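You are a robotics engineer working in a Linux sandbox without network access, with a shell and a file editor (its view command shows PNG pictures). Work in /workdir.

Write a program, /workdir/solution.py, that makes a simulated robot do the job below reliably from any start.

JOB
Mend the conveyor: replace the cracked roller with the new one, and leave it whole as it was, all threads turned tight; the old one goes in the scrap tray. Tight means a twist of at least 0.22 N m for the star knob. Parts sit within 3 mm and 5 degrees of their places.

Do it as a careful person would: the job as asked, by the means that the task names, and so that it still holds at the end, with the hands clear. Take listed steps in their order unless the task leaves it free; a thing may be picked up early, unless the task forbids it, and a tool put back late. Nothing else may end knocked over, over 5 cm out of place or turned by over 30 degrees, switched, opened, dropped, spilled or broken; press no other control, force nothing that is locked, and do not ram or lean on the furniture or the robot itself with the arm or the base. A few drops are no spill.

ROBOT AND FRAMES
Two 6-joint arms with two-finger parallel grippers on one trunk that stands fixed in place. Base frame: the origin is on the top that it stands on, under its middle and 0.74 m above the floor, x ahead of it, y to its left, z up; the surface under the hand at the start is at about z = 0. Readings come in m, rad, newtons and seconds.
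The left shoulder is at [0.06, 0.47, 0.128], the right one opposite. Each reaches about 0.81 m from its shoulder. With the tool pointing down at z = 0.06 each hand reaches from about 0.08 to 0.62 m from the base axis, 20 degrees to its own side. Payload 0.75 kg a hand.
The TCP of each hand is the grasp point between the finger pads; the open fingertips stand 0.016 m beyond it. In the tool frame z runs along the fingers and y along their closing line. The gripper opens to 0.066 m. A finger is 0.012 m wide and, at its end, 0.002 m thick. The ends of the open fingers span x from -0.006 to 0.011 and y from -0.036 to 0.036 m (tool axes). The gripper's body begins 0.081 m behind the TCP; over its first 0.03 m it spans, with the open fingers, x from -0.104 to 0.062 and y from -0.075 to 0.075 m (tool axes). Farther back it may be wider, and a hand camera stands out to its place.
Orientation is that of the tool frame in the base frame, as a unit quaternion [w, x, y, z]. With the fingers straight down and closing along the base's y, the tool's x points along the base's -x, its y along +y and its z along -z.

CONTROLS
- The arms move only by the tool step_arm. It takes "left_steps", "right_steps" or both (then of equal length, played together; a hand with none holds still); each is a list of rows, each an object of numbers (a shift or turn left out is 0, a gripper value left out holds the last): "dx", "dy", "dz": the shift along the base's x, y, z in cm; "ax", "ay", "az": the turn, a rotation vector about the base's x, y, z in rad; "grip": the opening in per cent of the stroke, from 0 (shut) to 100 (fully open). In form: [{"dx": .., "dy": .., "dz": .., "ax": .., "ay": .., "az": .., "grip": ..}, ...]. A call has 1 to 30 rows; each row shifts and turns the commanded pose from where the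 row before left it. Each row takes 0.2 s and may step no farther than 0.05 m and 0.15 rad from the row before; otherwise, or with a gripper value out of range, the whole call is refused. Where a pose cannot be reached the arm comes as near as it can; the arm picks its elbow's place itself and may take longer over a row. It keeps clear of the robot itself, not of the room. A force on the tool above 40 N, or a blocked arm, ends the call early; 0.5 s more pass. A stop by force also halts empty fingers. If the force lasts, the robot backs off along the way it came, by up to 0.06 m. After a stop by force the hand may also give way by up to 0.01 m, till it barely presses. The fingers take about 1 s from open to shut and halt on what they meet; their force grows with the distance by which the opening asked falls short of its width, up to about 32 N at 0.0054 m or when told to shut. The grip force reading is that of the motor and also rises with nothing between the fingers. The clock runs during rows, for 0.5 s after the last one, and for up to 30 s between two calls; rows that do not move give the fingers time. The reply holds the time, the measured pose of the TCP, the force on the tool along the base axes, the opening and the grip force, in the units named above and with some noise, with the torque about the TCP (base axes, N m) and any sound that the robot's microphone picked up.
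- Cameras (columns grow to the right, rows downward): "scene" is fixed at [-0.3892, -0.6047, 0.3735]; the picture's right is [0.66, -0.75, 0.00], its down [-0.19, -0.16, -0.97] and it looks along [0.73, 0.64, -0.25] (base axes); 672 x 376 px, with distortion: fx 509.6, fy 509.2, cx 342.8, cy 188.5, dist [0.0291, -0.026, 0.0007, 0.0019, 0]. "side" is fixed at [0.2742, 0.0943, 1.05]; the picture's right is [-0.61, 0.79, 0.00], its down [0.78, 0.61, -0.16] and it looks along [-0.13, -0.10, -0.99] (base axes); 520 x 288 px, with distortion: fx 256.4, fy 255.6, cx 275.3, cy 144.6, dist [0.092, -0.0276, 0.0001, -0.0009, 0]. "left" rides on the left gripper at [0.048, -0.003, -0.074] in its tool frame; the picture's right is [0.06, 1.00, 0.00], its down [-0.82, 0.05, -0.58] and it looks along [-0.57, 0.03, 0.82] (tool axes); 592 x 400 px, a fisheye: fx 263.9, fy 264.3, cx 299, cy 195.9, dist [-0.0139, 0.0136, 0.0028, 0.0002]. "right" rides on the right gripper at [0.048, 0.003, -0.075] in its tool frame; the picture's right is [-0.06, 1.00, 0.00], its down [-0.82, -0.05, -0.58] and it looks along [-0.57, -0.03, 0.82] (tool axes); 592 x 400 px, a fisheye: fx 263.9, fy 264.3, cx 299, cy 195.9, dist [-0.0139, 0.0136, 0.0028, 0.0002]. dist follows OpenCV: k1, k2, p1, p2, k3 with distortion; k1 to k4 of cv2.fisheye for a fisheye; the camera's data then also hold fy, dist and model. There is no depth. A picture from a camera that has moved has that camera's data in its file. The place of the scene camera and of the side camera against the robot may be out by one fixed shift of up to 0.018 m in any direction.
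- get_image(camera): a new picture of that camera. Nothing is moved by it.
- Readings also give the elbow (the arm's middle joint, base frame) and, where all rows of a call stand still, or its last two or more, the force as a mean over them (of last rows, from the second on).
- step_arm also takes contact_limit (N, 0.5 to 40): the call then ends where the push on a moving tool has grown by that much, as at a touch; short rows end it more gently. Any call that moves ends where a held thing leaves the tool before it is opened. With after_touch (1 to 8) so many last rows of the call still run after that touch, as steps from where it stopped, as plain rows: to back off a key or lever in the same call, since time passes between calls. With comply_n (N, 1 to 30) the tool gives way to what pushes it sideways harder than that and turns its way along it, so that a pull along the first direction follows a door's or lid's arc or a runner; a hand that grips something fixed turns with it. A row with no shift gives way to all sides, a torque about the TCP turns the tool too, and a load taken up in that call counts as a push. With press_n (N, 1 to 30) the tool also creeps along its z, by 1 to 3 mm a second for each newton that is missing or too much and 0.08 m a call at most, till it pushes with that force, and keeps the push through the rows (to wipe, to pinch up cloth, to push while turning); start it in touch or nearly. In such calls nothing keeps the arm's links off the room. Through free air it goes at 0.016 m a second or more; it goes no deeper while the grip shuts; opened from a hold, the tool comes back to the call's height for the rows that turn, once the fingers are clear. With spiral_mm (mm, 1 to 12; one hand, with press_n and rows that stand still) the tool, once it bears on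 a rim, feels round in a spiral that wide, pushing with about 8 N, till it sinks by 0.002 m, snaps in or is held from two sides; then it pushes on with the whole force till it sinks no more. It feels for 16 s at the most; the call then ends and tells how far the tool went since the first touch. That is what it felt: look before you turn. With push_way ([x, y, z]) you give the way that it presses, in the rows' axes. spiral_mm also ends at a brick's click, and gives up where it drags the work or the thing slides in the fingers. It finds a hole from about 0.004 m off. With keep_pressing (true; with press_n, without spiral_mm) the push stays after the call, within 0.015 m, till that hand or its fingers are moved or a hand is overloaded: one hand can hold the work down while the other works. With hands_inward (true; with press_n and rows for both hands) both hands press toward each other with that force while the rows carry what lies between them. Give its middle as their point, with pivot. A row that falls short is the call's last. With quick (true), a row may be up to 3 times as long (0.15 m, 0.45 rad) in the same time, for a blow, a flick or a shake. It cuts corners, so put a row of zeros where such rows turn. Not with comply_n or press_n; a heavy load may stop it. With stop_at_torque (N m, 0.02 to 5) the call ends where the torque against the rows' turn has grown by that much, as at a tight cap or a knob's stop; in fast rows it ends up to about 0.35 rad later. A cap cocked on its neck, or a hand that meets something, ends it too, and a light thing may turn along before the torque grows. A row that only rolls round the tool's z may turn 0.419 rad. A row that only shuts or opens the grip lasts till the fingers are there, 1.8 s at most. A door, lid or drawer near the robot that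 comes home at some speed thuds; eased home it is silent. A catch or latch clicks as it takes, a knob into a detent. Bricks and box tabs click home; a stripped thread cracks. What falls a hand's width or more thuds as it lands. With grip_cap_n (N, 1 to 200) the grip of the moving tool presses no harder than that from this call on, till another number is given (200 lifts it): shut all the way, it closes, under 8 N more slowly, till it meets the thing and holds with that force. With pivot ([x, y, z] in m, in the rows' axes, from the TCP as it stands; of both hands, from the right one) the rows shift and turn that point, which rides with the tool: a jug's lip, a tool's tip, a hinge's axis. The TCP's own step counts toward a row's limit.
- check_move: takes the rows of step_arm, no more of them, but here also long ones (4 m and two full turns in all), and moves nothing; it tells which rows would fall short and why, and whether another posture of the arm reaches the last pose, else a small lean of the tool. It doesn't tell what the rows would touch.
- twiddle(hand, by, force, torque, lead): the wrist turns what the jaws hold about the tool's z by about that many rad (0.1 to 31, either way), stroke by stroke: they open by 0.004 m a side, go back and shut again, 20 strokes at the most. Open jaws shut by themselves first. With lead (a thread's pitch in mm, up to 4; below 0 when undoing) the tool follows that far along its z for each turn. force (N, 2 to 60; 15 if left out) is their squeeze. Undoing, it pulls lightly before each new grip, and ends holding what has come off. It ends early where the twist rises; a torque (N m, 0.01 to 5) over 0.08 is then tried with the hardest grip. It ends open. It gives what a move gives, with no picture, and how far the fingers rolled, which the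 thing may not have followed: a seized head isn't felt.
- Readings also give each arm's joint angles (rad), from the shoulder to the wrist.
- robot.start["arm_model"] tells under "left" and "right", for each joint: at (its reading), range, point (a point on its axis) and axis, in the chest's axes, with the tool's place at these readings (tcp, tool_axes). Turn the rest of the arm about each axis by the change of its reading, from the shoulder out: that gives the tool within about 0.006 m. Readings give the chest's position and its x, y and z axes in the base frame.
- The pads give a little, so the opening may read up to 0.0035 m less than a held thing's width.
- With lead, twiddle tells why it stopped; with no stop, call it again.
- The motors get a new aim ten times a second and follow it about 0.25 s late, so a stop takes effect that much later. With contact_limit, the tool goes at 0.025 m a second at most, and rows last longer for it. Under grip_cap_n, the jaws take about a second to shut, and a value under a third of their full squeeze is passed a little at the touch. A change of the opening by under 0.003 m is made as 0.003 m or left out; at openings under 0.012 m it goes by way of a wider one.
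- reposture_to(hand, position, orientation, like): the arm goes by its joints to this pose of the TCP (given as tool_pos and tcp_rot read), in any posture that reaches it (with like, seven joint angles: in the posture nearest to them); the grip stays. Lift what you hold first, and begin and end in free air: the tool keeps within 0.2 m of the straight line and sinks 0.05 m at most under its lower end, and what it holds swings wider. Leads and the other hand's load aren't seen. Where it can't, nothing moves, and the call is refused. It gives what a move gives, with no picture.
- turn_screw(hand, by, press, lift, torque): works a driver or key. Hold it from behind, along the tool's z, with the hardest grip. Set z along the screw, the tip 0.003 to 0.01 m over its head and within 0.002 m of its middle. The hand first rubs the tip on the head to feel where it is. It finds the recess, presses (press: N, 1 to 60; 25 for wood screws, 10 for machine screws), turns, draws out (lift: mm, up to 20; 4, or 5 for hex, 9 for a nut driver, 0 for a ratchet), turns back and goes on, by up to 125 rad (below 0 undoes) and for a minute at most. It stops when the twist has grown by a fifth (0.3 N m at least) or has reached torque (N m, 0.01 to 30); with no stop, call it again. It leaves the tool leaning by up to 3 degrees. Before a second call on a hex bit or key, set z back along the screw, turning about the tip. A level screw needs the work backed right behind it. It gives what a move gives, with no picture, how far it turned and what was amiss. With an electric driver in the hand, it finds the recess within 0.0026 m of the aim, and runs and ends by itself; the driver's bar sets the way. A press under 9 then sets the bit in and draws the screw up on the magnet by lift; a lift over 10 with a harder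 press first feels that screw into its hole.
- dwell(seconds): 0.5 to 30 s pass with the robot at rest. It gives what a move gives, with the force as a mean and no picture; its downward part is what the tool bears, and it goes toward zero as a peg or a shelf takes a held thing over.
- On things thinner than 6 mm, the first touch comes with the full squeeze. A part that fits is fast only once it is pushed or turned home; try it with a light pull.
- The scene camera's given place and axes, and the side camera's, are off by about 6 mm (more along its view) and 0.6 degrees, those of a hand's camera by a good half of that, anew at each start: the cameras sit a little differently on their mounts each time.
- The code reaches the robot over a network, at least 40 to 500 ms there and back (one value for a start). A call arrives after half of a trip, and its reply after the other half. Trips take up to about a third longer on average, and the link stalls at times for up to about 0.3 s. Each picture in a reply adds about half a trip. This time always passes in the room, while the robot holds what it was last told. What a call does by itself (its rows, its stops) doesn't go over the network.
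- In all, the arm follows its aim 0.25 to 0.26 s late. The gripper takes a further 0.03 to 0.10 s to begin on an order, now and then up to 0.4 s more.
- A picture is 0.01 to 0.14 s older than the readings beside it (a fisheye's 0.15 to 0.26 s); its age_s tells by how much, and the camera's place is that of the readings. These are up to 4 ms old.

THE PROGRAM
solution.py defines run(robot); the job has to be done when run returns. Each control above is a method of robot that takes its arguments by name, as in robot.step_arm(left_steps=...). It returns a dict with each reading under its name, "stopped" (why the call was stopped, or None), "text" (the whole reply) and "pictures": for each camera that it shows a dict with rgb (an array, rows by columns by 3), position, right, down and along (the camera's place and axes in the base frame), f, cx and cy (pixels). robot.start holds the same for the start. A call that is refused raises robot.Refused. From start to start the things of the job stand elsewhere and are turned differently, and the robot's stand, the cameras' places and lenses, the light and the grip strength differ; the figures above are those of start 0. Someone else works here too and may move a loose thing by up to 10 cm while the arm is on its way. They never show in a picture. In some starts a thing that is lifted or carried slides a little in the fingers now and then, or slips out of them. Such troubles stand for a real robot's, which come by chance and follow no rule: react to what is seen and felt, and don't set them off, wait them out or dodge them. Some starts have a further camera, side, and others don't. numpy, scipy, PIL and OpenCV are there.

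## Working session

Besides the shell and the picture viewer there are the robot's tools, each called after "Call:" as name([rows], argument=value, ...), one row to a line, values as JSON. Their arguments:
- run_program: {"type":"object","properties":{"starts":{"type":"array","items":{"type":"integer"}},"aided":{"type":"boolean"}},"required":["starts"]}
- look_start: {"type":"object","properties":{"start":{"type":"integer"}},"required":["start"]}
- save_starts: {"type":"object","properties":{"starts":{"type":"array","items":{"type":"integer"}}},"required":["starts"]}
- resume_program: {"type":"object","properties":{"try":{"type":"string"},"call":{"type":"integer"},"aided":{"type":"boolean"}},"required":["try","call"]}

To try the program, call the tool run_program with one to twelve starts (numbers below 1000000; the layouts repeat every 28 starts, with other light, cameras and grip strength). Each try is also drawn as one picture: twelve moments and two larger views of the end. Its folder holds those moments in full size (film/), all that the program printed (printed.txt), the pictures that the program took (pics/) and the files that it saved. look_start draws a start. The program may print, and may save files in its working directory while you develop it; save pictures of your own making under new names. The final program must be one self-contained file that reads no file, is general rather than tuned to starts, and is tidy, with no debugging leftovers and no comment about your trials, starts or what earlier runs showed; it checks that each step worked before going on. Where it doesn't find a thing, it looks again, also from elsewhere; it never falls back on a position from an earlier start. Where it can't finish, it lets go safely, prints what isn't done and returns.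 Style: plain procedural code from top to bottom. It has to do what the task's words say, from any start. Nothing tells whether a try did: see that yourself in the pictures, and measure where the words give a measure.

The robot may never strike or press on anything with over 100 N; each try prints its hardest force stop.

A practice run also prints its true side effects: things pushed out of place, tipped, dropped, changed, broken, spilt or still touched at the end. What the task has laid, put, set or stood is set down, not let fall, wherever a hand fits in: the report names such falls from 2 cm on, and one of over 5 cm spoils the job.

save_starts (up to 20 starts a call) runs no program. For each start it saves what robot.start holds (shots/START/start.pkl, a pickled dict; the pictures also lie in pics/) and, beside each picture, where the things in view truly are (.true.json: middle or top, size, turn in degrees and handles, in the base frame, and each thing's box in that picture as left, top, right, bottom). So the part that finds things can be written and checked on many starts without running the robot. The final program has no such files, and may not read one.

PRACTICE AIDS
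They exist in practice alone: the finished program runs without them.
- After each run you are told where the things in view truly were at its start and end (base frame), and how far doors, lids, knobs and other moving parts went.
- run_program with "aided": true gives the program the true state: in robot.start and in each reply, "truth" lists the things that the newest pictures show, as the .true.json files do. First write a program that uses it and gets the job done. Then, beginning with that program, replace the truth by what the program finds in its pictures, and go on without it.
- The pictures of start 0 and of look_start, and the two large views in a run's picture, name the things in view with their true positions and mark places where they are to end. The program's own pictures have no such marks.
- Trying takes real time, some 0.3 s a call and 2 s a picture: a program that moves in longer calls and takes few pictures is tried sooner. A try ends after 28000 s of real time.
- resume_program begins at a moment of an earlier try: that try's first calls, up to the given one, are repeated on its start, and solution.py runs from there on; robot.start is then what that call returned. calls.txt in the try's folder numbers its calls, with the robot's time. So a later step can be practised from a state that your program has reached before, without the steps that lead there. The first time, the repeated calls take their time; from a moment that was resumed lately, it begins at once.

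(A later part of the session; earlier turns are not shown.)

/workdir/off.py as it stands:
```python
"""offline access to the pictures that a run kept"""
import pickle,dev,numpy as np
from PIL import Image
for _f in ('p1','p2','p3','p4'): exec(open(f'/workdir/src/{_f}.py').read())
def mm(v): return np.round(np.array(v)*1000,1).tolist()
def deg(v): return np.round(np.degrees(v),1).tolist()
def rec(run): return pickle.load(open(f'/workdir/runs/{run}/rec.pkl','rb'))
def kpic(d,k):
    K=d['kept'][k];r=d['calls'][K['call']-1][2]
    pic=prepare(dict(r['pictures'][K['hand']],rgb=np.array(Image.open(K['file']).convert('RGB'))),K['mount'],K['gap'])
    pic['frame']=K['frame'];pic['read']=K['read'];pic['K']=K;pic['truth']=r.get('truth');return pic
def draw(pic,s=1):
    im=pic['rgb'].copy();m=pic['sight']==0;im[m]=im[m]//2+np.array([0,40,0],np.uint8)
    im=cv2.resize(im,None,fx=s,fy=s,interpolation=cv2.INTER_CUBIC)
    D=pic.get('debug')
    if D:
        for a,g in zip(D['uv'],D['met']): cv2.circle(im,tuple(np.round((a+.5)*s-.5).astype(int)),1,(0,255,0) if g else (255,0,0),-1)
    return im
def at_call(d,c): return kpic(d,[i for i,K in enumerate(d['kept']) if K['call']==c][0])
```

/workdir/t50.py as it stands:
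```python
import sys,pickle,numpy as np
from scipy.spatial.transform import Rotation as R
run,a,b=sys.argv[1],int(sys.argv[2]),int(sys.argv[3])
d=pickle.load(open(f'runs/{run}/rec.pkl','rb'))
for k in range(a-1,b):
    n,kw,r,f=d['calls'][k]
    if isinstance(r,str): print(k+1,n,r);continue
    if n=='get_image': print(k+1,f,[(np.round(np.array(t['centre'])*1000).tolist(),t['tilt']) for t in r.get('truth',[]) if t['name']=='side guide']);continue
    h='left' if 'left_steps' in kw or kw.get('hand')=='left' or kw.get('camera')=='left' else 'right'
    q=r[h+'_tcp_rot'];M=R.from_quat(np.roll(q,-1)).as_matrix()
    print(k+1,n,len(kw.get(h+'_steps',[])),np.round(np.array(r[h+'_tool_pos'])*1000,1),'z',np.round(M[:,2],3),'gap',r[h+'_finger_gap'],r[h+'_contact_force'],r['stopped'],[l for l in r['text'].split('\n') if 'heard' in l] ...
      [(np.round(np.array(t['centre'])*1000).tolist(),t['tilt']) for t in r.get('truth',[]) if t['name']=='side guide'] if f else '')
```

Call:
run_program(starts=[8,9,10,11,12,13], aided=true)

```text
start 8: the program crashed; ended at 682 s after 360 calls; force stops 0; side effects: rl guide0 is still touched; rl guide1 is still touched; picture: runs/042_start8/film.png
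truly, at the start (base frame, m): yellow roller middle [0.28, 0.17, 0.046], turned -90.0 degrees; yellow roller middle [0.28, 0.11, 0.046], turned -90.0 degrees; new roller middle [0.36, -0.102, 0.016], turned -106.0 degrees; yellow roller middle [0.28, -0.01, 0.046], turned -90.0 degrees; side guide middle [0.35, 0.08, 0.063], turned -90.0 degrees; side guide middle [0.21, 0.08, 0.063], turned 90.0 degrees; star knob middle [0.352, 0.079, 0.075], turned -90.0 degrees; star knob middle [0.208, 0.079, 0.075], turned -90.0 degrees; cracked roller middle [0.28, 0.05, 0.046], turned -90.0 degrees; scrap top [0.25, 0.401, 0.004], turned -97.0 degrees; leaflet middle [0.548, 0.124, 0.133], turned -91.0 degrees; scrap tray middle [0.25, 0.401, 0.018], turned -97.0 degrees
truly, at the end (base frame, m): yellow roller middle [0.28, 0.17, 0.046], turned -90.0 degrees; yellow roller middle [0.28, 0.11, 0.046], turned -90.0 degrees; new roller middle [0.36, -0.102, 0.016], turned -106.0 degrees; yellow roller middle [0.28, -0.01, 0.046], turned -90.0 degrees; side guide middle [0.173, 0.001, 0.013], turned -93.0 degrees; side guide middle [0.144, 0.014, 0.013], turned 87.0 degrees; star knob middle [0.379, 0.428, 0.021], turned -38.0 degrees; star knob middle [0.328, 0.278, 0.021], turned -21.0 degrees; cracked roller middle [0.28, 0.05, 0.046], turned -90.0 degrees; scrap top [0.25, 0.401, 0.004], turned -97.0 degrees; leaflet middle [0.548, 0.124, 0.133], turned -91.0 degrees; scrap tray middle [0.25, 0.401, 0.018], turned -97.0 degrees
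real 1159 cpu 116 pics 40
Traceback (most recent call last):
  File "solution.py", line 1902, in run
    try: _run(r)
         ~~~~^^^
  File "solution.py", line 1853, in run
    try: persist(cycle(k),t)
         ~~~~~~~^^^^^^^^^^^^
  File "solution.py", line 1840, in persist
    return step(thing)
  File "solution.py", line 1833, in step
    grasp(arm,t);lay_aside(arm,t)
    ~~~~~^^^^^^^
  File "solution.py", line 1417, in grasp
    lift(arm, thing.clear)
    ~~~~^^^^^^^^^^^^^^^^^^
  File "solution.py", line 1403, in lift
    move(arm, raised(pose(arm), height), .008, free=.003)
    ~~~~^^^^^^^^^^^^^^^^^^^^^^^^^^^^^^^^^^^^^^^^^^^^^^^^^
  File "solution.py", line 611, in move
    stopped = play(arm, rows_to(arm, q + arm.sag + sense * arm.play, step) + [row(np.zeros(6))], **options)
  File "solution.py", line 553, in play
    reply = job.robot.step_arm(**{arm.name + '_steps': rows[first:first + 30]}, **options)
  File "solution.py", line 1882, in call
    assert _time.time()-s.t0<CAP,'time cap'
           ^^^^^^^^^^^^^^^^^^^^^
AssertionError: time cap

start 9: the program ran to its end; ended at 471 s after 246 calls; force stops 0; side effects: none; picture: runs/042_start9/film.png
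truly, at the start (base frame, m): yellow roller middle [0.33, 0.02, 0.046], turned -90.0 degrees; yellow roller middle [0.33, -0.04, 0.046], turned -90.0 degrees; new roller middle [0.351, -0.376, 0.016], turned -135.0 degrees; yellow roller middle [0.33, -0.16, 0.046], turned -90.0 degrees; side guide middle [0.4, -0.07, 0.063], turned -90.0 degrees; side guide middle [0.26, -0.07, 0.063], turned 90.0 degrees; star knob middle [0.402, -0.071, 0.075], turned -90.0 degrees; star knob middle [0.258, -0.071, 0.075], turned -90.0 degrees; cracked roller middle [0.33, -0.1, 0.046], turned -90.0 degrees; scrap top [0.28, 0.232, 0.004], turned -86.0 degrees; scrap tray middle [0.28, 0.232, 0.018], turned -86.0 degrees; leaflet middle [0.607, -0.16, 0.133], turned -84.0 degrees
truly, at the end (base frame, m): yellow roller middle [0.33, 0.02, 0.046], turned -90.0 degrees; yellow roller middle [0.33, -0.04, 0.046], turned -90.0 degrees; new roller middle [0.351, -0.376, 0.016], turned -135.0 degrees; yellow roller middle [0.33, -0.16, 0.046], turned -90.0 degrees; side guide middle [0.4, -0.07, 0.063], turned -90.0 degrees; side guide middle [0.179, -0.199, 0.013], turned 90.0 degrees; star knob middle [0.255, -0.262, 0.021], turned -67.0 degrees; star knob middle [0.188, 0.017, 0.021], turned -7.0 degrees; cracked roller middle [0.33, -0.1, 0.046], turned -90.0 degrees; scrap top [0.28, 0.232, 0.004], turned -86.0 degrees; scrap tray middle [0.28, 0.232, 0.018], turned -86.0 degrees; leaflet middle [0.607, -0.16, 0.133], turned -84.0 degrees
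real 857 cpu 87 pics 25

start 10: the program crashed; ended at 693 s after 389 calls; force stops 20, the hardest at 58 N; side effects: none; picture: runs/042_start10/film.png
truly, at the start (base frame, m): yellow roller middle [0.28, 0.02, 0.046], turned -90.0 degrees; yellow roller middle [0.28, -0.04, 0.046], turned -90.0 degrees; new roller middle [0.43, -0.138, 0.016], turned -180.0 degrees; yellow roller middle [0.28, -0.16, 0.046], turned -90.0 degrees; side guide middle [0.35, -0.07, 0.063], turned -90.0 degrees; side guide middle [0.21, -0.07, 0.063], turned 90.0 degrees; star knob middle [0.352, -0.071, 0.075], turned -90.0 degrees; star knob middle [0.208, -0.071, 0.075], turned -90.0 degrees; cracked roller middle [0.28, -0.1, 0.046], turned -90.0 degrees; scrap top [0.343, 0.256, 0.004], turned -99.0 degrees; scrap tray middle [0.343, 0.256, 0.018], turned -99.0 degrees; leaflet middle [0.59, -0.107, 0.133], turned -87.0 degrees
truly, at the end (base frame, m): yellow roller middle [0.28, 0.02, 0.046], turned -90.0 degrees; yellow roller middle [0.281, -0.04, 0.045], turned -90.0 degrees; new roller middle [0.43, -0.138, 0.016], turned -180.0 degrees; yellow roller middle [0.28, -0.16, 0.046], turned -90.0 degrees; side guide middle [0.35, -0.07, 0.063], turned -90.0 degrees; side guide middle [0.21, -0.07, 0.063], turned 90.0 degrees; star knob middle [0.361, -0.356, 0.021], turned -6.0 degrees; star knob middle [-0.022, -0.23, 0.014], turned -57.0 degrees; cracked roller middle [0.28, -0.1, 0.045], turned -90.0 degrees; scrap top [0.343, 0.256, 0.004], turned -99.0 degrees; scrap tray middle [0.343, 0.256, 0.018], turned -99.0 degrees; leaflet middle [0.59, -0.107, 0.133], turned -87.0 degrees
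real 1152 cpu 138 pics 36
Traceback (most recent call last):
  File "solution.py", line 1902, in run
    try: _run(r)
         ~~~~^^^
  File "solution.py", line 1853, in run
    try: persist(cycle(k),t)
         ~~~~~~~^^^^^^^^^^^^
  File "solution.py", line 1840, in persist
    return step(thing)
  File "solution.py", line 1830, in step
    if t.state=='lost': search(arm,t)
                        ~~~~~~^^^^^^^
  File "solution.py", line 1168, in search
    pics.append(picture(arm))
                ~~~~~~~^^^^^
  File "solution.py", line 637, in picture
    pic = prepare(job.robot.get_image(camera=arm.name)['pictures'][arm.name], arm.mount, arm.gap)
                  ~~~~~~~~~~~~~~~~~~~^^^^^^^^^^^^^^^^^
  File "solution.py", line 1882, in call
    assert _time.time()-s.t0<CAP,'time cap'
           ^^^^^^^^^^^^^^^^^^^^^
AssertionError: time cap

start 11: the program ran to its end; ended at 638 s after 326 calls; force stops 0; side effects: none; picture: runs/042_start11/film.png
truly, at the start (base frame, m): yellow roller middle [0.18, 0.07, 0.046], turned -90.0 degrees; yellow roller middle [0.18, 0.01, 0.046], turned -90.0 degrees; new roller middle [0.302, -0.07, 0.016], turned 179.0 degrees; yellow roller middle [0.18, -0.11, 0.046], turned -90.0 degrees; side guide middle [0.25, -0.02, 0.063], turned -90.0 degrees; side guide middle [0.11, -0.02, 0.063], turned 90.0 degrees; star knob middle [0.252, -0.021, 0.075], turned -90.0 degrees; star knob middle [0.108, -0.021, 0.075], turned -90.0 degrees; cracked roller middle [0.18, -0.05, 0.046], turned -90.0 degrees; scrap top [0.268, 0.211, 0.004], turned -117.0 degrees; leaflet middle [0.446, -0.151, 0.133], turned -93.0 degrees; scrap tray middle [0.268, 0.211, 0.018], turned -117.0 degrees
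truly, at the end (base frame, m): yellow roller middle [0.18, 0.07, 0.045], turned -90.0 degrees; yellow roller middle [0.18, 0.01, 0.045], turned -90.0 degrees; new roller middle [0.302, -0.07, 0.016], turned 179.0 degrees; yellow roller middle [0.18, -0.11, 0.045], turned -90.0 degrees; side guide middle [0.25, -0.02, 0.063], turned -90.0 degrees; side guide middle [0.319, -0.497, 0.013], turned -175.0 degrees; star knob middle [0.26, -0.316, 0.021], turned -82.0 degrees; star knob middle [-0.013, -0.16, 0.014], turned 74.0 degrees; cracked roller middle [0.18, -0.05, 0.045], turned -90.0 degrees; scrap top [0.268, 0.211, 0.004], turned -117.0 degrees; leaflet middle [0.446, -0.151, 0.133], turned -93.0 degrees; scrap tray middle [0.268, 0.211, 0.018], turned -117.0 degrees
real 1114 cpu 118 pics 33

start 12: the program crashed; ended at 674 s after 379 calls; force stops 16, the hardest at 63 N; side effects: none; picture: runs/042_start12/film.png
truly, at the start (base frame, m): yellow roller middle [0.33, -0.03, 0.046], turned -90.0 degrees; yellow roller middle [0.33, -0.09, 0.046], turned -90.0 degrees; new roller middle [0.483, -0.194, 0.016], turned -3.0 degrees; yellow roller middle [0.33, -0.21, 0.046], turned -90.0 degrees; side guide middle [0.4, -0.12, 0.063], turned -90.0 degrees; side guide middle [0.26, -0.12, 0.063], turned 90.0 degrees; star knob middle [0.402, -0.121, 0.075], turned -90.0 degrees; star knob middle [0.258, -0.121, 0.075], turned -90.0 degrees; cracked roller middle [0.33, -0.15, 0.046], turned -90.0 degrees; scrap top [0.303, 0.165, 0.004], turned -80.0 degrees; scrap tray middle [0.303, 0.165, 0.018], turned -80.0 degrees; leaflet middle [0.632, -0.198, 0.133], turned -91.0 degrees
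truly, at the end (base frame, m): yellow roller middle [0.33, -0.03, 0.046], turned -90.0 degrees; yellow roller middle [0.33, -0.09, 0.046], turned -90.0 degrees; new roller middle [0.483, -0.194, 0.016], turned -3.0 degrees; yellow roller middle [0.33, -0.21, 0.046], turned -90.0 degrees; side guide middle [0.4, -0.12, 0.063], turned -90.0 degrees; side guide middle [0.174, -0.036, 0.013], turned 91.0 degrees; star knob middle [0.403, -0.412, 0.021], turned 12.0 degrees; star knob middle [0.047, -0.177, 0.021], turned -5.0 degrees; cracked roller middle [0.33, -0.15, 0.046], turned -90.0 degrees; scrap top [0.303, 0.165, 0.004], turned -80.0 degrees; leaflet middle [0.632, -0.198, 0.133], turned -91.0 degrees; scrap tray middle [0.303, 0.165, 0.018], turned -80.0 degrees
real 1159 cpu 145 pics 37
Traceback (most recent call last):
  File "solution.py", line 1902, in run
    try: _run(r)
         ~~~~^^^
  File "solution.py", line 1853, in run
    try: persist(cycle(k),t)
         ~~~~~~~^^^^^^^^^^^^
  File "solution.py", line 1840, in persist
    return step(thing)
  File "solution.py", line 1833, in step
    grasp(arm,t);lay_aside(arm,t)
    ~~~~~^^^^^^^
  File "solution.py", line 1409, in grasp
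    reach_over(arm, thing)
    ~~~~~~~~~~^^^^^^^^^^^^
  File "solution.py", line 1357, in reach_over
    jaws(arm, thing.opening)
    ~~~~^^^^^^^^^^^^^^^^^^^^
  File "solution.py", line 633, in jaws
    play(arm, [grip_row(gap)])
    ~~~~^^^^^^^^^^^^^^^^^^^^^^
  File "solution.py", line 553, in play
    reply = job.robot.step_arm(**{arm.name + '_steps': rows[first:first + 30]}, **options)
  File "solution.py", line 1882, in call
    assert _time.time()-s.t0<CAP,'time cap'
           ^^^^^^^^^^^^^^^^^^^^^
AssertionError: time cap

start 13: the program ran to its end; ended at 470 s after 263 calls; force stops 0; side effects: none; picture: runs/042_start13/film.png
truly, at the start (base frame, m): yellow roller middle [0.28, 0.07, 0.046], turned -90.0 degrees; yellow roller middle [0.28, 0.01, 0.046], turned -90.0 degrees; new roller middle [0.299, -0.187, 0.016], turned 75.0 degrees; yellow roller middle [0.28, -0.11, 0.046], turned -90.0 degrees; side guide middle [0.35, -0.02, 0.063], turned -90.0 degrees; side guide middle [0.21, -0.02, 0.063], turned 90.0 degrees; star knob middle [0.352, -0.021, 0.075], turned -90.0 degrees; star knob middle [0.208, -0.021, 0.075], turned -90.0 degrees; cracked roller middle [0.28, -0.05, 0.046], turned -90.0 degrees; scrap top [0.364, 0.227, 0.004], turned -95.0 degrees; scrap tray middle [0.364, 0.227, 0.018], turned -95.0 degrees; leaflet middle [0.564, 0.004, 0.133], turned -95.0 degrees
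truly, at the end (base frame, m): yellow roller middle [0.28, 0.07, 0.046], turned -90.0 degrees; yellow roller middle [0.28, 0.01, 0.046], turned -90.0 degrees; new roller middle [0.299, -0.187, 0.016], turned 75.0 degrees; yellow roller middle [0.28, -0.11, 0.046], turned -90.0 degrees; side guide middle [0.35, -0.02, 0.063], turned -90.0 degrees; side guide middle [0.319, -0.442, 0.013], turned 179.0 degrees; star knob middle [0.356, -0.305, 0.021], turned -73.0 degrees; star knob middle [0.0, -0.204, 0.021], turned -18.0 degrees; cracked roller middle [0.28, -0.05, 0.046], turned -90.0 degrees; scrap top [0.364, 0.227, 0.004], turned -95.0 degrees; scrap tray middle [0.364, 0.227, 0.018], turned -95.0 degrees
real 868 cpu 68 pics 28
```

```bash
cd /workdir; for r in runs/042_*; do echo == $r; awk '$1>36' $r/o.txt | grep -E "INJECT|FOUND|RECOVERED|TROUBLE [^i]|silhouette|laid .* guide|grasped|STOP.*(force on|blocked)|drawn|PLACE" | cut -c1-140 | head -34; done
```

```text
== runs/042_start10
66 131.4 TROUBLE the near knob has left the fingers
142 274.8 grasped near guide 3.2 33.0
144 277.5 TROUBLE the near guide has left the fingers
157 296.2 grasped near guide 3.2 33.0
162 302.1 INJECT drop near guide leg 1 of 3 [-57.0, -0.7, 90.3] -89.8
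174 328.0 silhouette 3 0.94 [-65.9, 1.6, 68.5] tilt 31.5 pitch 0.0
174 328.0 FOUND near guide leaning guide loose [-65.9, 1.6, 68.5] [([68.2, 0.7, 63.0], 0, None), ([-65.8, 1.7, 70.0], 35, None)]
193 370.8 grasped near guide 30.0 33.3
194 372.4 STOP stopped in row 5 (right hand): the force on the tool passed its limit at 50 N (the readings are from after the [ 0.9  0.3 -7.
197 376.4 STOP stopped in row 3 (right hand): the force on the tool passed its limit at 41 N (the readings are from after the [0.1 0.3 1.6] 
198 377.2 TROUBLE the right hand was stopped on its way
199 378.6 STOP stopped in row 5 (right hand): the force on the tool passed its limit at 44 N (the readings are from after the [-1.6 -2.1  0.
202 381.2 STOP stopped in row 3 (right hand): the force on the tool passed its limit at 44 N (the readings are from after the [-0.8 -0.5  0.
217 406.4 silhouette 3 0.91 [-70.3, -0.3, 64.0] tilt 78.5 pitch 0.0
217 406.4 FOUND near guide leaning guide loose [-70.3, -0.3, 64.0] [([68.2, 0.7, 63.0], 0, None), ([-71.8, 1.7, 63.0], 0, None)]
237 443.7 grasped near guide 30.0 33.7
238 445.3 STOP stopped in row 5 (right hand): the force on the tool passed its limit at 48 N (the readings are from after the [ 1.   2.5 -5.
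241 449.4 STOP stopped in row 3 (right hand): the force on the tool passed its limit at 45 N (the readings are from after the [-0.2  0.2 -0.
242 450.1 TROUBLE the right hand was stopped on its way
243 451.5 STOP stopped in row 4 (right hand): the force on the tool passed its limit at 54 N (the readings are from after the [0.1 0.7 1.8] 
246 454.1 STOP stopped in row 3 (right hand): the force on the tool passed its limit at 50 N (the readings are from after the [-0.2 -0.2 -1.
261 479.3 silhouette 3 0.92 [-69.8, -2.3, 59.5] tilt 3.1 pitch -1.1
261 479.3 FOUND near guide leaning guide loose [-69.8, -2.3, 59.5] [([68.2, 0.7, 63.0], 0, None), ([-71.8, 1.7, 63.0], 0, None)]
280 514.9 grasped near guide 30.0 32.9
281 516.5 STOP stopped in row 6 (right hand): the force on the tool passed its limit at 52 N (the readings are from after the [ 0.2 -0.3  3.
284 520.8 STOP stopped in row 3 (right hand): the force on the tool passed its limit at 46 N (the readings are from after the [-0.7 -1.1 -2.
285 521.6 TROUBLE the right hand was stopped on its way
286 523.0 STOP stopped in row 5 (right hand): the force on the tool passed its limit at 58 N (the readings are from after the [-0.9 -3.3  2.
289 525.6 STOP stopped in row 3 (right hand): the force on the tool passed its limit at 46 N (the readings are from after the [ 0.2 -0.6 -3.
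304 551.2 silhouette 3 0.92 [-70.8, 1.7, 58.0] tilt 4.3 pitch -0.6
304 551.2 FOUND near guide leaning guide loose [-70.8, 1.7, 58.0] [([68.2, 0.7, 63.0], 0, None), ([-71.8, 1.7, 63.0], 0, None)]
323 585.5 grasped near guide 30.0 32.8
324 587.1 STOP stopped in row 5 (right hand): the force on the tool passed its limit at 55 N (the readings are from after the [-0.8 -4.4  0.
327 591.4 STOP stopped in row 3 (right hand): the force on the tool passed its limit at 46 N (the readings are from after the [ 0.2 -0.9  1.
== runs/042_start11
147 290.1 grasped near guide 3.2 31.9
152 296.3 INJECT drop near guide leg 1 of 3 [-71.6, -40.7, 122.8] -88.7
164 316.9 silhouette 3 0.96 [-61.2, 18.5, 70.0] tilt 45.8 pitch 0.6
164 316.9 FOUND near guide leaning guide loose [-61.2, 18.5, 70.0] [([75.8, -2.2, 63.0], 0, None), ([-53.6, 20.2, 73.0], 47, None)]
183 366.4 grasped near guide 38.8 28.2
191 384.3 STOP stopped in row 7 (right hand): the force on the tool changed by as much as was asked; the commanded pose now l [-0.3 -1.6 -1.
194 387.8 laid near guide 24.8
196 391.2 TROUBLE the near guide had to be righted first
207 410.5 silhouette 1 0.89 [-267.0, -229.4, 40.0] tilt 90.0 pitch 12.0
207 410.5 FOUND near guide leaning guide loose [-267.0, -229.4, 40.0] [([75.8, -2.2, 63.0], 0, None), ([-258.1, -190.7, 15.0], 90, None)]
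227 436.8 grasped near guide 3.6 32.5
235 457.4 STOP stopped in row 5 (right hand): the force on the tool changed by as much as was asked; the commanded pose now l [ 1.2 -0.4 -1.
238 460.8 laid near guide 27.2
240 464.4 TROUBLE the near guide had to be righted first
252 485.3 silhouette 1 0.87 [114.2, -457.3, 19.0] tilt 112.9 pitch 1.1
252 485.3 FOUND near guide fallen guide loose [111.6, -448.7, 13.0] [([75.8, -2.2, 63.0], 0, None), ([113.6, -441.3, 15.0], 90, None)]
265 533.2 grasped near guide 3.8 31.9
278 557.5 laid near guide -5.0
281 562.4 TROUBLE the near guide had to be righted first
296 588.2 FOUND near guide guide loose [139.9, -521.4, 13.0] [([75.8, -2.2, 63.0], 0, None), ([140.8, -511.0, 13.0], 0, None)]
310 613.4 grasped near guide 3.2 32.1
321 627.2 laid near guide 1.8
323 630.4 RECOVERED near guide
== runs/042_start12
134 261.5 grasped near guide 3.2 33.5
139 267.5 INJECT drop near guide leg 1 of 3 [-125.2, 66.3, 89.9] -90.7
152 287.9 silhouette 3 0.93 [-136.2, 34.8, 20.5] tilt 81.4 pitch -1.7
152 287.9 FOUND near guide guide loose [-134.9, 34.7, 13.0] [([73.9, 7.7, 63.0], 0, None), ([-129.2, 42.8, 13.0], 0, None)]
164 312.9 grasped near guide 3.2 33.5
175 326.2 laid near guide -0.2
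177 329.2 RECOVERED near guide
187 341.1 grasped far guide 3.2 33.5
192 346.3 INJECT drop far guide leg 1 of 3 [11.1, -4.3, 98.2] 90.0
205 369.0 silhouette 3 0.93 [71.0, -0.3, 62.5] tilt 1.4 pitch 0.0
205 369.0 FOUND far guide leaning guide loose [71.0, -0.3, 62.5] [([73.9, 7.7, 63.0], 0, None), ([-152.4, 90.7, 13.0], 0, None)]
223 398.1 grasped far guide 30.1 33.0
224 399.9 STOP stopped in row 6 (right hand): the force on the tool passed its limit at 49 N (the readings are from after the [-0.3 -0.7 -2.
227 404.5 STOP stopped in row 3 (right hand): the force on the tool passed its limit at 60 N (the readings are from after the [ 2.8  2.9 -5.
228 405.3 TROUBLE the right hand was stopped on its way
229 406.8 STOP stopped in row 5 (right hand): the force on the tool passed its limit at 53 N (the readings are from after the [-0.5 -2.3 -3.
232 409.6 STOP stopped in row 3 (right hand): the force on the tool passed its limit at 47 N (the readings are from after the [0.6 0.  2.9] 
248 439.4 silhouette 3 0.95 [70.5, -0.3, 62.5] tilt 1.4 pitch 0.0
248 439.4 FOUND far guide leaning guide loose [70.5, -0.3, 62.5] [([73.9, 7.7, 63.0], 0, None), ([-152.4, 90.7, 13.0], 0, None)]
267 475.5 grasped far guide 30.1 32.7
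268 477.1 STOP stopped in row 6 (right hand): the force on the tool passed its limit at 54 N (the readings are from after the [-0.3 -0.5 -2.
271 481.6 STOP stopped in row 3 (right hand): the force on the tool passed its limit at 63 N (the readings are from after the [2.6 1.4 6.8] 
272 482.5 TROUBLE the right hand was stopped on its way
273 484.0 STOP stopped in row 5 (right hand): the force on the tool passed its limit at 53 N (the readings are from after the [1.8 1.  6.1] 
276 486.7 STOP stopped in row 3 (right hand): the force on the tool passed its limit at 50 N (the readings are from after the [ 0.  -0.4 -3.
292 515.8 silhouette 3 0.94 [70.0, -0.3, 62.5] tilt 2.6 pitch 0.0
292 515.8 FOUND far guide leaning guide loose [70.0, -0.3, 62.5] [([73.9, 7.7, 63.0], 0, None), ([-152.4, 90.7, 13.0], 0, None)]
310 556.4 grasped far guide 30.1 33.4
311 558.1 STOP stopped in row 6 (right hand): the force on the tool passed its limit at 49 N (the readings are from after the [ 0.1  0.2 -0.
314 562.4 STOP stopped in row 3 (right hand): the force on the tool passed its limit at 40 N (the readings are from after the [-0.5 -0.5  3.
315 563.2 TROUBLE the right hand was stopped on its way
316 564.7 STOP stopped in row 5 (right hand): the force on the tool passed its limit at 54 N (the readings are from after the [-0.6 -0.1 -1.
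319 567.4 STOP stopped in row 3 (right hand): the force on the tool passed its limit at 46 N (the readings are from after the [-0.6  0.1  3.
335 596.3 silhouette 3 0.94 [70.5, -0.3, 62.5] tilt 0.0 pitch 0.0
== runs/042_start13
136 254.5 grasped near guide 3.2 32.2
141 260.4 INJECT drop near guide leg 1 of 3 [-111.2, -70.5, 93.8] -90.1
154 280.5 silhouette 2 0.86 [-147.4, -37.0, 25.0] tilt 90.0 pitch 0.6
154 280.5 FOUND near guide leaning guide loose [-147.4, -37.0, 25.0] [([65.3, -0.8, 63.0], 0, None), ([-150.4, -40.2, 15.0], 90, None)]
173 308.6 grasped near guide 25.7 32.1
182 325.4 laid near guide 10.8
184 328.5 TROUBLE the near guide had to be righted first
196 351.5 silhouette 1 0.9 [58.5, -417.0, 16.0] tilt 90.0 pitch 0.6
196 351.5 FOUND near guide fallen guide loose [58.8, -416.1, 13.0] [([65.3, -0.8, 63.0], 0, None), ([59.9, -416.8, 15.0], 90, None)]
207 381.1 grasped near guide 3.7 31.8
219 397.9 laid near guide -1.1
222 402.2 TROUBLE the near guide had to be righted first
236 425.3 silhouette 1 0.92 [42.2, -456.9, 13.0] tilt 1.4 pitch -0.0
236 425.3 FOUND near guide guide loose [42.4, -456.4, 13.0] [([65.3, -0.8, 63.0], 0, None), ([41.2, -455.9, 13.0], 0, None)]
247 450.5 grasped near guide 3.2 32.3
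258 463.1 laid near guide 1.5
260 466.0 RECOVERED near guide
== runs/042_start8
143 280.1 grasped near guide 3.4 32.9
148 287.4 INJECT drop near guide leg 1 of 3 [-139.0, 83.9, 93.4] -90.5
161 311.4 silhouette 2 0.92 [-132.4, 62.4, 13.0] tilt 0.6 pitch -0.6
161 311.4 FOUND near guide guide loose [-132.9, 64.2, 13.0] [([69.5, -0.4, 63.0], 0, None), ([-132.9, 62.4, 13.0], 0, None)]
173 337.3 grasped near guide 3.4 33.5
185 352.0 laid near guide 0.6
187 355.4 RECOVERED near guide
194 364.5 grasped far guide 3.4 33.2
199 372.4 INJECT drop far guide leg 1 of 3 [-181.2, 80.3, 94.0] 89.5
212 396.5 silhouette 2 0.86 [-120.9, 68.5, 17.5] tilt 7.2 pitch 0.6
212 396.5 FOUND far guide fallen guide loose [-125.1, 82.4, 13.0] [([-121.9, 64.5, 13.0], 0, None), ([-155.0, 83.3, 13.0], 0, None)]
234 458.3 grasped far guide 7.1 33.3
239 463.9 PLACE TAKEN
243 469.6 PLACE TAKEN
248 482.3 PLACE TAKEN
253 488.8 PLACE TAKEN
253 488.8 TROUBLE no bare place is found for the far guide
258 497.3 PLACE TAKEN
263 509.0 PLACE TAKEN
268 516.0 PLACE TAKEN
296 561.5 silhouette 3 0.71 [-121.9, -41.6, 31.0] tilt 143.4 pitch 13.7
296 561.5 FOUND far guide leaning guide loose [-121.9, -41.6, 31.0] [([-110.1, -80.5, 13.0], 0, None), ([-140.2, -66.6, 13.0], 0, None)]
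314 595.0 grasped far guide 7.1 32.6
315 596.9 TROUBLE there is no room to lay the far guide
342 643.7 silhouette 3 0.73 [-121.5, -75.4, 25.0] tilt 38.8 pitch -2.9
342 643.7 FOUND far guide leaning guide loose [-121.5, -75.4, 25.0] [([-112.1, -79.5, 13.0], 0, None), ([-141.2, -64.7, 13.0], 0, None)]
360 681.5 grasped far guide 7.1 33.1
== runs/042_start9
143 256.1 grasped near guide 3.2 33.2
148 261.9 INJECT drop near guide leg 1 of 3 [-106.9, -49.1, 94.0] -88.4
160 280.8 silhouette 2 0.94 [-61.7, -0.9, 68.5] tilt 39.9 pitch -1.1
160 280.8 FOUND near guide leaning guide loose [-61.7, -0.9, 68.5] [([76.3, -2.6, 63.0], 0, None), ([-53.8, -6.1, 73.0], 45, None)]
180 320.2 grasped near guide 31.7 32.7
189 336.5 laid near guide 12.4
191 339.4 TROUBLE the near guide had to be righted first
203 359.3 silhouette 1 0.89 [1.3, -383.5, 17.5] tilt 101.5 pitch 0.0
203 359.3 FOUND near guide fallen guide loose [-9.9, -373.6, 13.0] [([76.3, -2.6, 63.0], 0, None), ([2.5, -376.7, 15.0], 90, None)]
216 409.3 grasped near guide 4.0 33.4
228 430.0 laid near guide -2.1
231 434.9 TROUBLE the near guide had to be righted first
244 455.4 silhouette 1 0.87 [-149.8, -130.5, 19.0] tilt 111.3 pitch -0.2
244 455.4 FOUND near guide guide loose [-152.9, -121.9, 13.0] [([76.3, -2.6, 63.0], 0, None), ([-148.0, -125.7, 13.0], 0, None)]
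244 455.4 RECOVERED near guide
```

```bash
cd /workdir; awk '$1>=212 && $1<=244' runs/042_start8/o.txt | grep -vE "settle|spot .* merit (-|0\.[0-9])" | cut -c1-175 | head -50; grep " place " runs/042_start8/o.txt | head -5;  grep -h "grasped .* guide" runs/03*/o.txt | awk '{print $6}' | sort -n | uniq -c | tr '\n' ' '
```

```text
212 396.5 locate left 224 0.9 [-2.5, -0.9, 3.6] [-1.1, 1.2, 2.6] at [-180.1, 79.6, 170.2] roll 0.7
212 396.5 silhouette 2 0.86 [-120.9, 68.5, 17.5] tilt 7.2 pitch 0.6
212 396.5 spot far guide fallen guide 0 0.62 0.84 merit 1.08 [141.7, 175.7, -12.4] 89.9
212 396.5 spot far guide fallen guide 0 0.6 0.92 merit 1.15 [140.7, 178.3, -10.5] 89.9
212 396.5 spot far guide fallen guide 0 0.52 1.0 merit 1.25 [143.0, 164.0, -0.5] 90.0
212 396.5 FOUND far guide fallen guide loose [-125.1, 82.4, 13.0] [([-121.9, 64.5, 13.0], 0, None), ([-155.0, 83.3, 13.0], 0, None)]
212 396.5 choose 1 of 2 cost 0.028 room 3.0 stretch 341.9 lean [0.0, 0.0]
213 409.0 travel left cost 0.0 [[101.4, 159.9, 171.1], [167.0, 164.0, 119.0]]
215 410.9 locate left 143 0.83 [-0.9, -1.8, 3.2] [-1.2, 1.2, 2.6] at [-111.4, 80.4, 119.9] roll 0.4
215 410.9 look far guide 0.64 [3.0, 0.2, 1.0] [-0.8, 3.0, -0.3] True
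215 410.9 choose 1 of 2 cost 0.065 room -0.4 stretch 342.2 lean [0.0, 0.0]
217 415.7 travel left cost 0.0 [[169.6, 162.6, 118.9], [170.4, 164.2, 90.0]]
220 417.8 look far guide 0.51 [28.7, -0.1, 0.0] [0.1, -0.1, -180.0] False
220 417.8 spot far guide guide 0 0.6 0.95 merit 1.25 [147.0, 148.0, 1.0] 89.7
220 417.8 spot far guide guide 0 0.59 0.83 merit 1.12 [147.0, 148.0, 1.0] 89.7
221 433.5 choose 1 of 2 cost 0.016 room 4.2 stretch 360.0 lean [0.0, 0.0]
222 434.4 travel left cost 0.0 [[169.7, 165.5, 90.0], [146.9, 136.0, 114.0]]
225 436.8 locate left 129 0.85 [-1.0, -1.7, 3.0] [-1.3, 1.1, 2.5] at [-135.1, 55.2, 112.6] roll 0.3
225 436.8 look far guide 0.7 [0.4, -0.4, -0.1] [0.3, -0.4, 0.0] True
225 436.8   hole [0.96, 0.5]
225 436.8 choose 1 of 2 cost 0.019 room 3.9 stretch 360.4 lean [0.0, 0.0]
227 442.7 travel left cost 0.0 [[145.3, 137.0, 113.1], [147.3, 136.1, 90.0]]
230 444.9 look far guide 0.74 [0.1, -0.7, -0.0] [0.0, -0.1, -0.1] False
230 444.9   hole [0.96, 0.5]
230 444.9 choose 1 of 2 cost 0.02 room 3.8 stretch 360.6 lean [0.0, 0.0]
234 458.3 grasped far guide 7.1 33.3
235 460.0 aim 0 of 1 cost 0.0 room 43.0
236 460.9 travel left cost 0.0 [[146.0, 139.6, 90.0], [55.9, 168.4, 90.0]]
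239 463.9 held far guide 51 0.52 [1.8, 0.3, -6.6] [-0.0, 1.0, -0.7] [0.55, -0.5] is [13.4, 0.3, 22.6]
239 463.9 PLACE TAKEN
239 463.9 place far guide [-36.0, 200.0] 89.7 merit 16.0 16
239 463.9 aim 0 of 1 cost 0.0 room 22.5
240 466.8 travel left cost 0.0 [[54.9, 166.2, 90.0], [-36.6, 187.0, 90.0]]
243 469.6 held far guide 45 0.46 [0.1, 0.0, -0.1] [0.0, -0.1, -0.0] [1.0, -0.25] is [13.5, 0.4, 22.5]
243 469.6 PLACE TAKEN
243 469.6 place far guide [340.0, 564.0] 179.7 merit 8.9 13
243 469.6 aim 0 of 1 cost 0.006 room 22.1
244 472.8 travel left cost 1.0 [[-34.9, 188.8, 195.0], [353.1, 563.4, 195.0]]
19 26.9 place near guide [140.0, 168.0] -90.3 merit 25.4 7
19 26.9 place far guide [56.0, 180.0] 89.7 merit 21.9 6
19 26.9 place near knob [324.0, 280.0] -0.3 merit 23.3 1
19 26.9 place far knob [376.0, 428.0] -0.3 merit 20.9 1
239 463.9 place far guide [-36.0, 200.0] 89.7 merit 16.0 16
     14 3.1     118 3.2      26 3.3      57 3.4      10 3.5       1 3.6       2 3.7       3 3.8       2 3.9       1 4.3       1 18.6       1 19.8       1 20.1       1 20.5       1 21.7       1 22.4       1 22.8       1 23.2       1 23.3       1 23.6       1 25.6       1 25.9       2 27.4       1 27.7       1 28.9       1 29.2       1 29.3       3 29.4       1 29.5       2 29.6       1 29.7       1 29.8       1 30.2       1 37.1 
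```

```bash
cd /workdir; sed -i "s/^if __name__.*/if __name__=='__main__':/" g1.py; cat t24.py | head -20; python3 t24.py 042_start8:205 042_start8:212 042_start8:216 042_start8:221 042_start8:226 042_start8:231
```

```text
exec(open('off.py').read())
import sys
ims=[]
for a in sys.argv[1:]:
    run,c=a.split(':');d=rec(run)
    im=at_call(d,int(c))['rgb'].copy();cv2.putText(im,a,(5,390),0,.6,(255,255,0));ims.append(im)
while len(ims)%3: ims.append(ims[0]*0)
Image.fromarray(np.vstack([np.hstack(ims[i:i+3]) for i in range(0,len(ims),3)])).save('v/m.png')Traceback (most recent call last):
  File "/workdir/t24.py", line 6, in <module>
    im=at_call(d,int(c))['rgb'].copy();cv2.putText(im,a,(5,390),0,.6,(255,255,0));ims.append(im)
       ~~~~~~~^^^^^^^^^^
  File "<string>", line 19, in at_call
IndexError: list index out of range
```

```bash
cd /workdir; awk '$1>=164 && $1<=240' runs/042_start11/o.txt | grep -vE "settle|spot .* merit (-|0\.[0-9])" | cut -c1-175 | head -80; grep -E "knob" runs/042_start11/o.txt | grep -E "TROUBLE|laid|merit 1"| head; grep " error " runs/042_start11/o.txt
```

```text
164 316.9 locate right 84 0.99 [-2.6, -9.1, -0.4] [-1.6, 1.7, -0.3] at [-71.1, -43.8, 172.9] roll -2.7
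164 316.9 silhouette 3 0.96 [-61.2, 18.5, 70.0] tilt 45.8 pitch 0.6
164 316.9 FOUND near guide leaning guide loose [-61.2, 18.5, 70.0] [([75.8, -2.2, 63.0], 0, None), ([-53.6, 20.2, 73.0], 47, None)]
165 336.1 choose 15 of 22 cost 0.024 room 5.1 stretch 477.5 lean [0.0, -0.6]
166 337.1 travel right cost 0.0 [[103.5, -66.3, 174.6], [113.6, -22.2, 141.2]]
168 342.1 locate right 268 0.86 [-2.5, -7.5, -2.2] [-1.4, 1.6, -0.3] at [-58.5, -1.2, 138.6] roll -0.2
168 342.1 choose 15 of 22 cost 0.014 room 5.1 stretch 477.3 lean [0.0, -0.6]
172 348.0   lower 25.8 [-0.2, -0.0, 27.0] [-0.6  2.1  1.6]
173 349.1   lower 21.8 [-0.2, -0.2, 23.9] [0.3 1.7 2.7]
174 350.4   lower 17.8 [-0.5, -1.2, 16.3] [-0.2 -1.5  0.8]
175 351.5   lower 13.8 [-0.2, 1.3, 15.4] [0.5 0.5 2.7]
176 352.8   lower 9.8 [-0.5, 0.0, 10.3] [-0.2  1.1  1.8]
177 353.9   lower 5.8 [-0.1, -0.7, 3.7] [ 0.2 -0.9 -0.2]
178 355.2   lower 1.8 [0.4, -0.7, 1.1] [ 0.4  4.2 -0.4]
179 356.7   lower -2.2 [-0.8, -0.8, -2.3] [-1.  -2.   1.5]
180 357.8   lower -6.2 [-0.1, -0.8, -6.3] [-0.9 -2.6  0. ]
182 360.7   lower -10.6 [-5.2, -0.5, -6.9] [-3.3 -6.3 11.9]
183 366.4 grasped near guide 38.8 28.2
184 368.3 place near guide [-84.0, -216.0] -88.5 merit -1615.4 12
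184 368.3 aim 0 of 1 cost 1.626 room -39.9
185 370.9 travel right cost 1.9 [[110.1, -24.7, 105.0], [140.0, -220.0, 105.0], [-96.5, -236.5, 105.0]]
190 381.2 held near guide 0 0 [-0.0, -0.0, 0.0] [-0.0, 0.0, -0.0]  is [-20.2, -13.0, 7.0]
191 384.3 STOP stopped in row 7 (right hand): the force on the tool changed by as much as was asked; the commanded pose now l [-0.3 -1.6 -1. ] 0.02
193 386.7   lower 21.1 [-3.8, 2.6, 24.8] [ 0.1 -3.7 15.4]
194 387.8   lower 17.1 [-4.7, 2.6, 24.8] [ 1.4 -6.4 24.4]
194 387.8 laid near guide 24.8
196 391.2 TROUBLE the near guide had to be righted first
198 394.4 choose 4 of 9 cost 0.006 room 111.0 stretch 387.3 lean [0.0, 0.0]
199 395.3 travel right cost 0.0 [[-98.7, -234.2, 129.2], [-88.9, -213.2, 170.0]]
201 398.9 choose 4 of 9 cost 0.008 room 91.4 stretch 387.3 lean [0.0, 0.0]
202 400.4 travel right cost 0.0 [[-89.5, -213.1, 166.1], [-88.9, -213.2, 170.0]]
204 404.8 locate right 73 0.7 [-2.3, -11.0, -3.0] [-1.5, 1.5, -0.7] at [-267.4, -190.4, 172.9] roll 0.0
204 404.8 choose 4 of 9 cost 0.008 room 111.6 stretch 389.8 lean [0.0, 0.0]
205 406.1 travel right cost 0.0 [[-87.7, -216.6, 173.1], [-88.9, -213.2, 170.0]]
207 410.5 silhouette 1 0.89 [-267.0, -229.4, 40.0] tilt 90.0 pitch 12.0
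207 410.5 FOUND near guide leaning guide loose [-267.0, -229.4, 40.0] [([75.8, -2.2, 63.0], 0, None), ([-258.1, -190.7, 15.0], 90, None)]
208 414.9 choose 15 of 22 cost 0.015 room 23.1 stretch 272.5 lean [-0.2, 11.9]
209 415.9 travel right cost 0.0 [[-90.9, -211.5, 168.4], [-87.0, -251.2, 113.6]]
212 418.9 choose 15 of 22 cost 0.013 room 23.1 stretch 272.5 lean [-0.2, 11.9]
215 423.3   lower 28.6 [0.5, -0.8, 26.9] [-0.3  0.1  2. ]
216 424.4   lower 24.6 [-0.2, -0.4, 23.5] [-0.2 -0.2  1.2]
217 425.5   lower 20.6 [-0.2, 0.3, 20.5] [-0.1 -0.2  2.5]
218 426.6   lower 16.6 [0.5, -0.7, 16.1] [-1.2  0.5  1.5]
219 427.6   lower 12.6 [-0.2, -0.4, 12.8] [ 0.4 -0.3  1.1]
220 428.8   lower 8.6 [-0.0, 0.6, 8.9] [-0.4  0.9  1.1]
221 429.9   lower 4.6 [-0.6, 0.4, 4.5] [-0.6  0.4  2.4]
222 431.0   lower 0.6 [-0.6, -0.7, -0.9] [-0.5 -0.2  0.6]
223 432.1   lower -3.4 [-0.0, 1.1, -3.2] [0.1 0.9 2. ]
224 433.1   lower -7.4 [-0.1, 0.3, -7.0] [-0.4  0.5  2. ]
226 435.3   lower -11.8 [0.6, -0.4, -11.6] [0.3 0.2 1.2]
227 436.8 grasped near guide 3.6 32.5
228 438.5 place near guide [324.0, -496.0] -178.5 merit -2308.4 12
228 438.5 aim 0 of 1 cost 2.323 room -57.2
229 441.7 travel right cost 1.0 [[-85.3, -240.1, 195.0], [306.5, -483.4, 195.0]]
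234 454.6 held near guide 0 0 [-0.0, -0.0, 0.0] [-0.0, 0.0, -0.0]  is [-17.2, -13.0, 2.8]
235 457.4 STOP stopped in row 5 (right hand): the force on the tool changed by as much as was asked; the commanded pose now l [ 1.2 -0.4 -1.2] -0.02
237 459.6   lower 24.6 [1.3, 1.1, 27.4] [-3.6  0.   9.2]
238 460.8   lower 20.6 [3.4, 1.0, 27.2] [-6.4 -0.8 23.7]
238 460.8 laid near guide 27.2
240 464.4 TROUBLE the near guide had to be righted first
19 27.4 place far knob [256.0, -316.0] 1.5 merit 19.8 1
73 152.3 laid near knob 1.4
134 270.2 laid far knob -1.2
19 27.4 error left [-0.0, 2.7, -16.4] [0.5, -3.0, 4.5] [174.1, -19.8, 0.0] 1.5
19 27.4 error right [0.0, -2.7, 1.1] [-0.6, 2.0, 0.6] [174.1, -19.8, 0.0] 1.5
```

```bash
cd /workdir; python3 t50.py 042_start11 183 208 | cut -c1-200
```

```text
183 step_arm 1 [110.7 -16.   66.5] z [ 0.02   0.009 -1.   ] gap 0.0388 [-3.9, -10.6, 10.9] None [] 
184 step_arm 6 [112.8 -18.1  84.1] z [ 0.018 -0.001 -1.   ] gap 0.032 [0.3, 0.2, -4.1] None [] 
185 reposture_to 0 [112.6 -17.2  85.2] z [ 0.02   0.003 -1.   ] gap 0.032 [0.2, 2.9, -1.4] None [] 
186 step_arm 3 [112.6 -18.4 104.5] z [ 0.02  -0.014 -1.   ] gap 0.032 [-0.5, 0.5, -3.1] None [] 
187 step_arm 9 [ 144.1 -209.3  115.4] z [ 0.028  0.023 -0.999] gap 0.032 [1.4, 3.7, -0.7] None [] 
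188 step_arm 11 [ -92.6 -232.7  102.1] z [ 0.032  0.008 -0.999] gap 0.032 [1.7, -2.7, -0.9] None [] 
189 step_arm 3 [ -96.3 -226.5   66.8] z [ 0.027  0.027 -0.999] gap 0.032 [0.0, 0.8, 0.4] None [] 
190 {'right': '/workdir/runs/042_start11/pics/225_right.png'} [([250.0, -20.0, 63.0], 0), ([-89.0, -211.0, 74.0], 57)]
191 step_arm 7 [ -97.9 -227.4   34.5] z [ 0.016  0.029 -0.999] gap 0.0226 [-0.3, -1.6, -1.0] stopped in row 7 (right hand): the force on the tool changed by as much as was asked; the commanded pose no
192 reposture_to 0 [ -98.4 -226.7   34.5] z [ 0.015  0.033 -0.999] gap 0.0226 [-0.7, 0.3, -0.1] None [] 
193 step_arm 4 [ -97.7 -226.4   34.1] z [ 0.014  0.031 -0.999] gap 0.0226 [0.1, -3.7, 15.4] None [] 
194 step_arm 2 [ -98.7 -226.3   34. ] z [ 0.011  0.034 -0.999] gap 0.0226 [1.4, -6.4, 24.4] None [] 
195 step_arm 2 [ -99.1 -225.2   33.6] z [ 0.009  0.038 -0.999] gap 0.0536 [-0.7, 2.2, -1.7] None [] 
196 step_arm 6 [ -97.3 -226.4   80.1] z [ 0.002  0.045 -0.999] gap 0.0536 [0.2, -0.3, -2.5] None [] 
197 step_arm 2 [ -97.8 -225.5   80.5] z [ 0.     0.049 -0.999] gap 0.0656 [-0.9, 2.1, -0.4] None [] 
198 step_arm 6 [ -95.9 -226.8  131.2] z [-0.004  0.054 -0.999] gap 0.0656 [-0.6, 1.1, -3.3] None [] 
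199 reposture_to 0 [ -96.1 -226.7  131.6] z [-0.004  0.056 -0.998] gap 0.0656 [1.4, -1.6, -0.2] None [] 
200 step_arm 14 [ -86.8 -205.8  168.3] z [ 0.03   0.012 -0.999] gap 0.0656 [1.5, -3.1, -1.9] None [] 
201 {'right': '/workdir/runs/042_start11/pics/237_right.png'} [([250.0, -20.0, 63.0], 0), ([-79.0, -217.0, 15.0], 90)]
202 reposture_to 0 [ -87.  -205.6  168.5] z [ 0.028  0.012 -1.   ] gap 0.0656 [-0.9, 1.0, 0.4] None [] 
203 step_arm 18 [ -85.9 -206.   175.9] z [ 0.023  0.035 -0.999] gap 0.0656 [-0.2, 1.0, -0.2] None [] 
204 {'right': '/workdir/runs/042_start11/pics/240_right.png'} [([250.0, -20.0, 63.0], 0), ([-79.0, -217.0, 15.0], 90)]
205 reposture_to 0 [ -85.4 -205.6  176.2] z [ 0.021  0.036 -0.999] gap 0.0656 [0.6, -0.6, -1.7] None [] 
206 step_arm 18 [ -88.  -201.3  171. ] z [ 0.03   0.024 -0.999] gap 0.0656 [0.6, -3.1, -1.8] None [] 
207 {'right': '/workdir/runs/042_start11/pics/243_right.png'} [([250.0, -20.0, 63.0], 0), ([-79.0, -217.0, 15.0], 90)]
208 step_arm 1 [ -88.4 -200.8  171.5] z [ 0.033  0.026 -0.999] gap 0.0536 [1.3, -2.7, -1.5] None [] 
```

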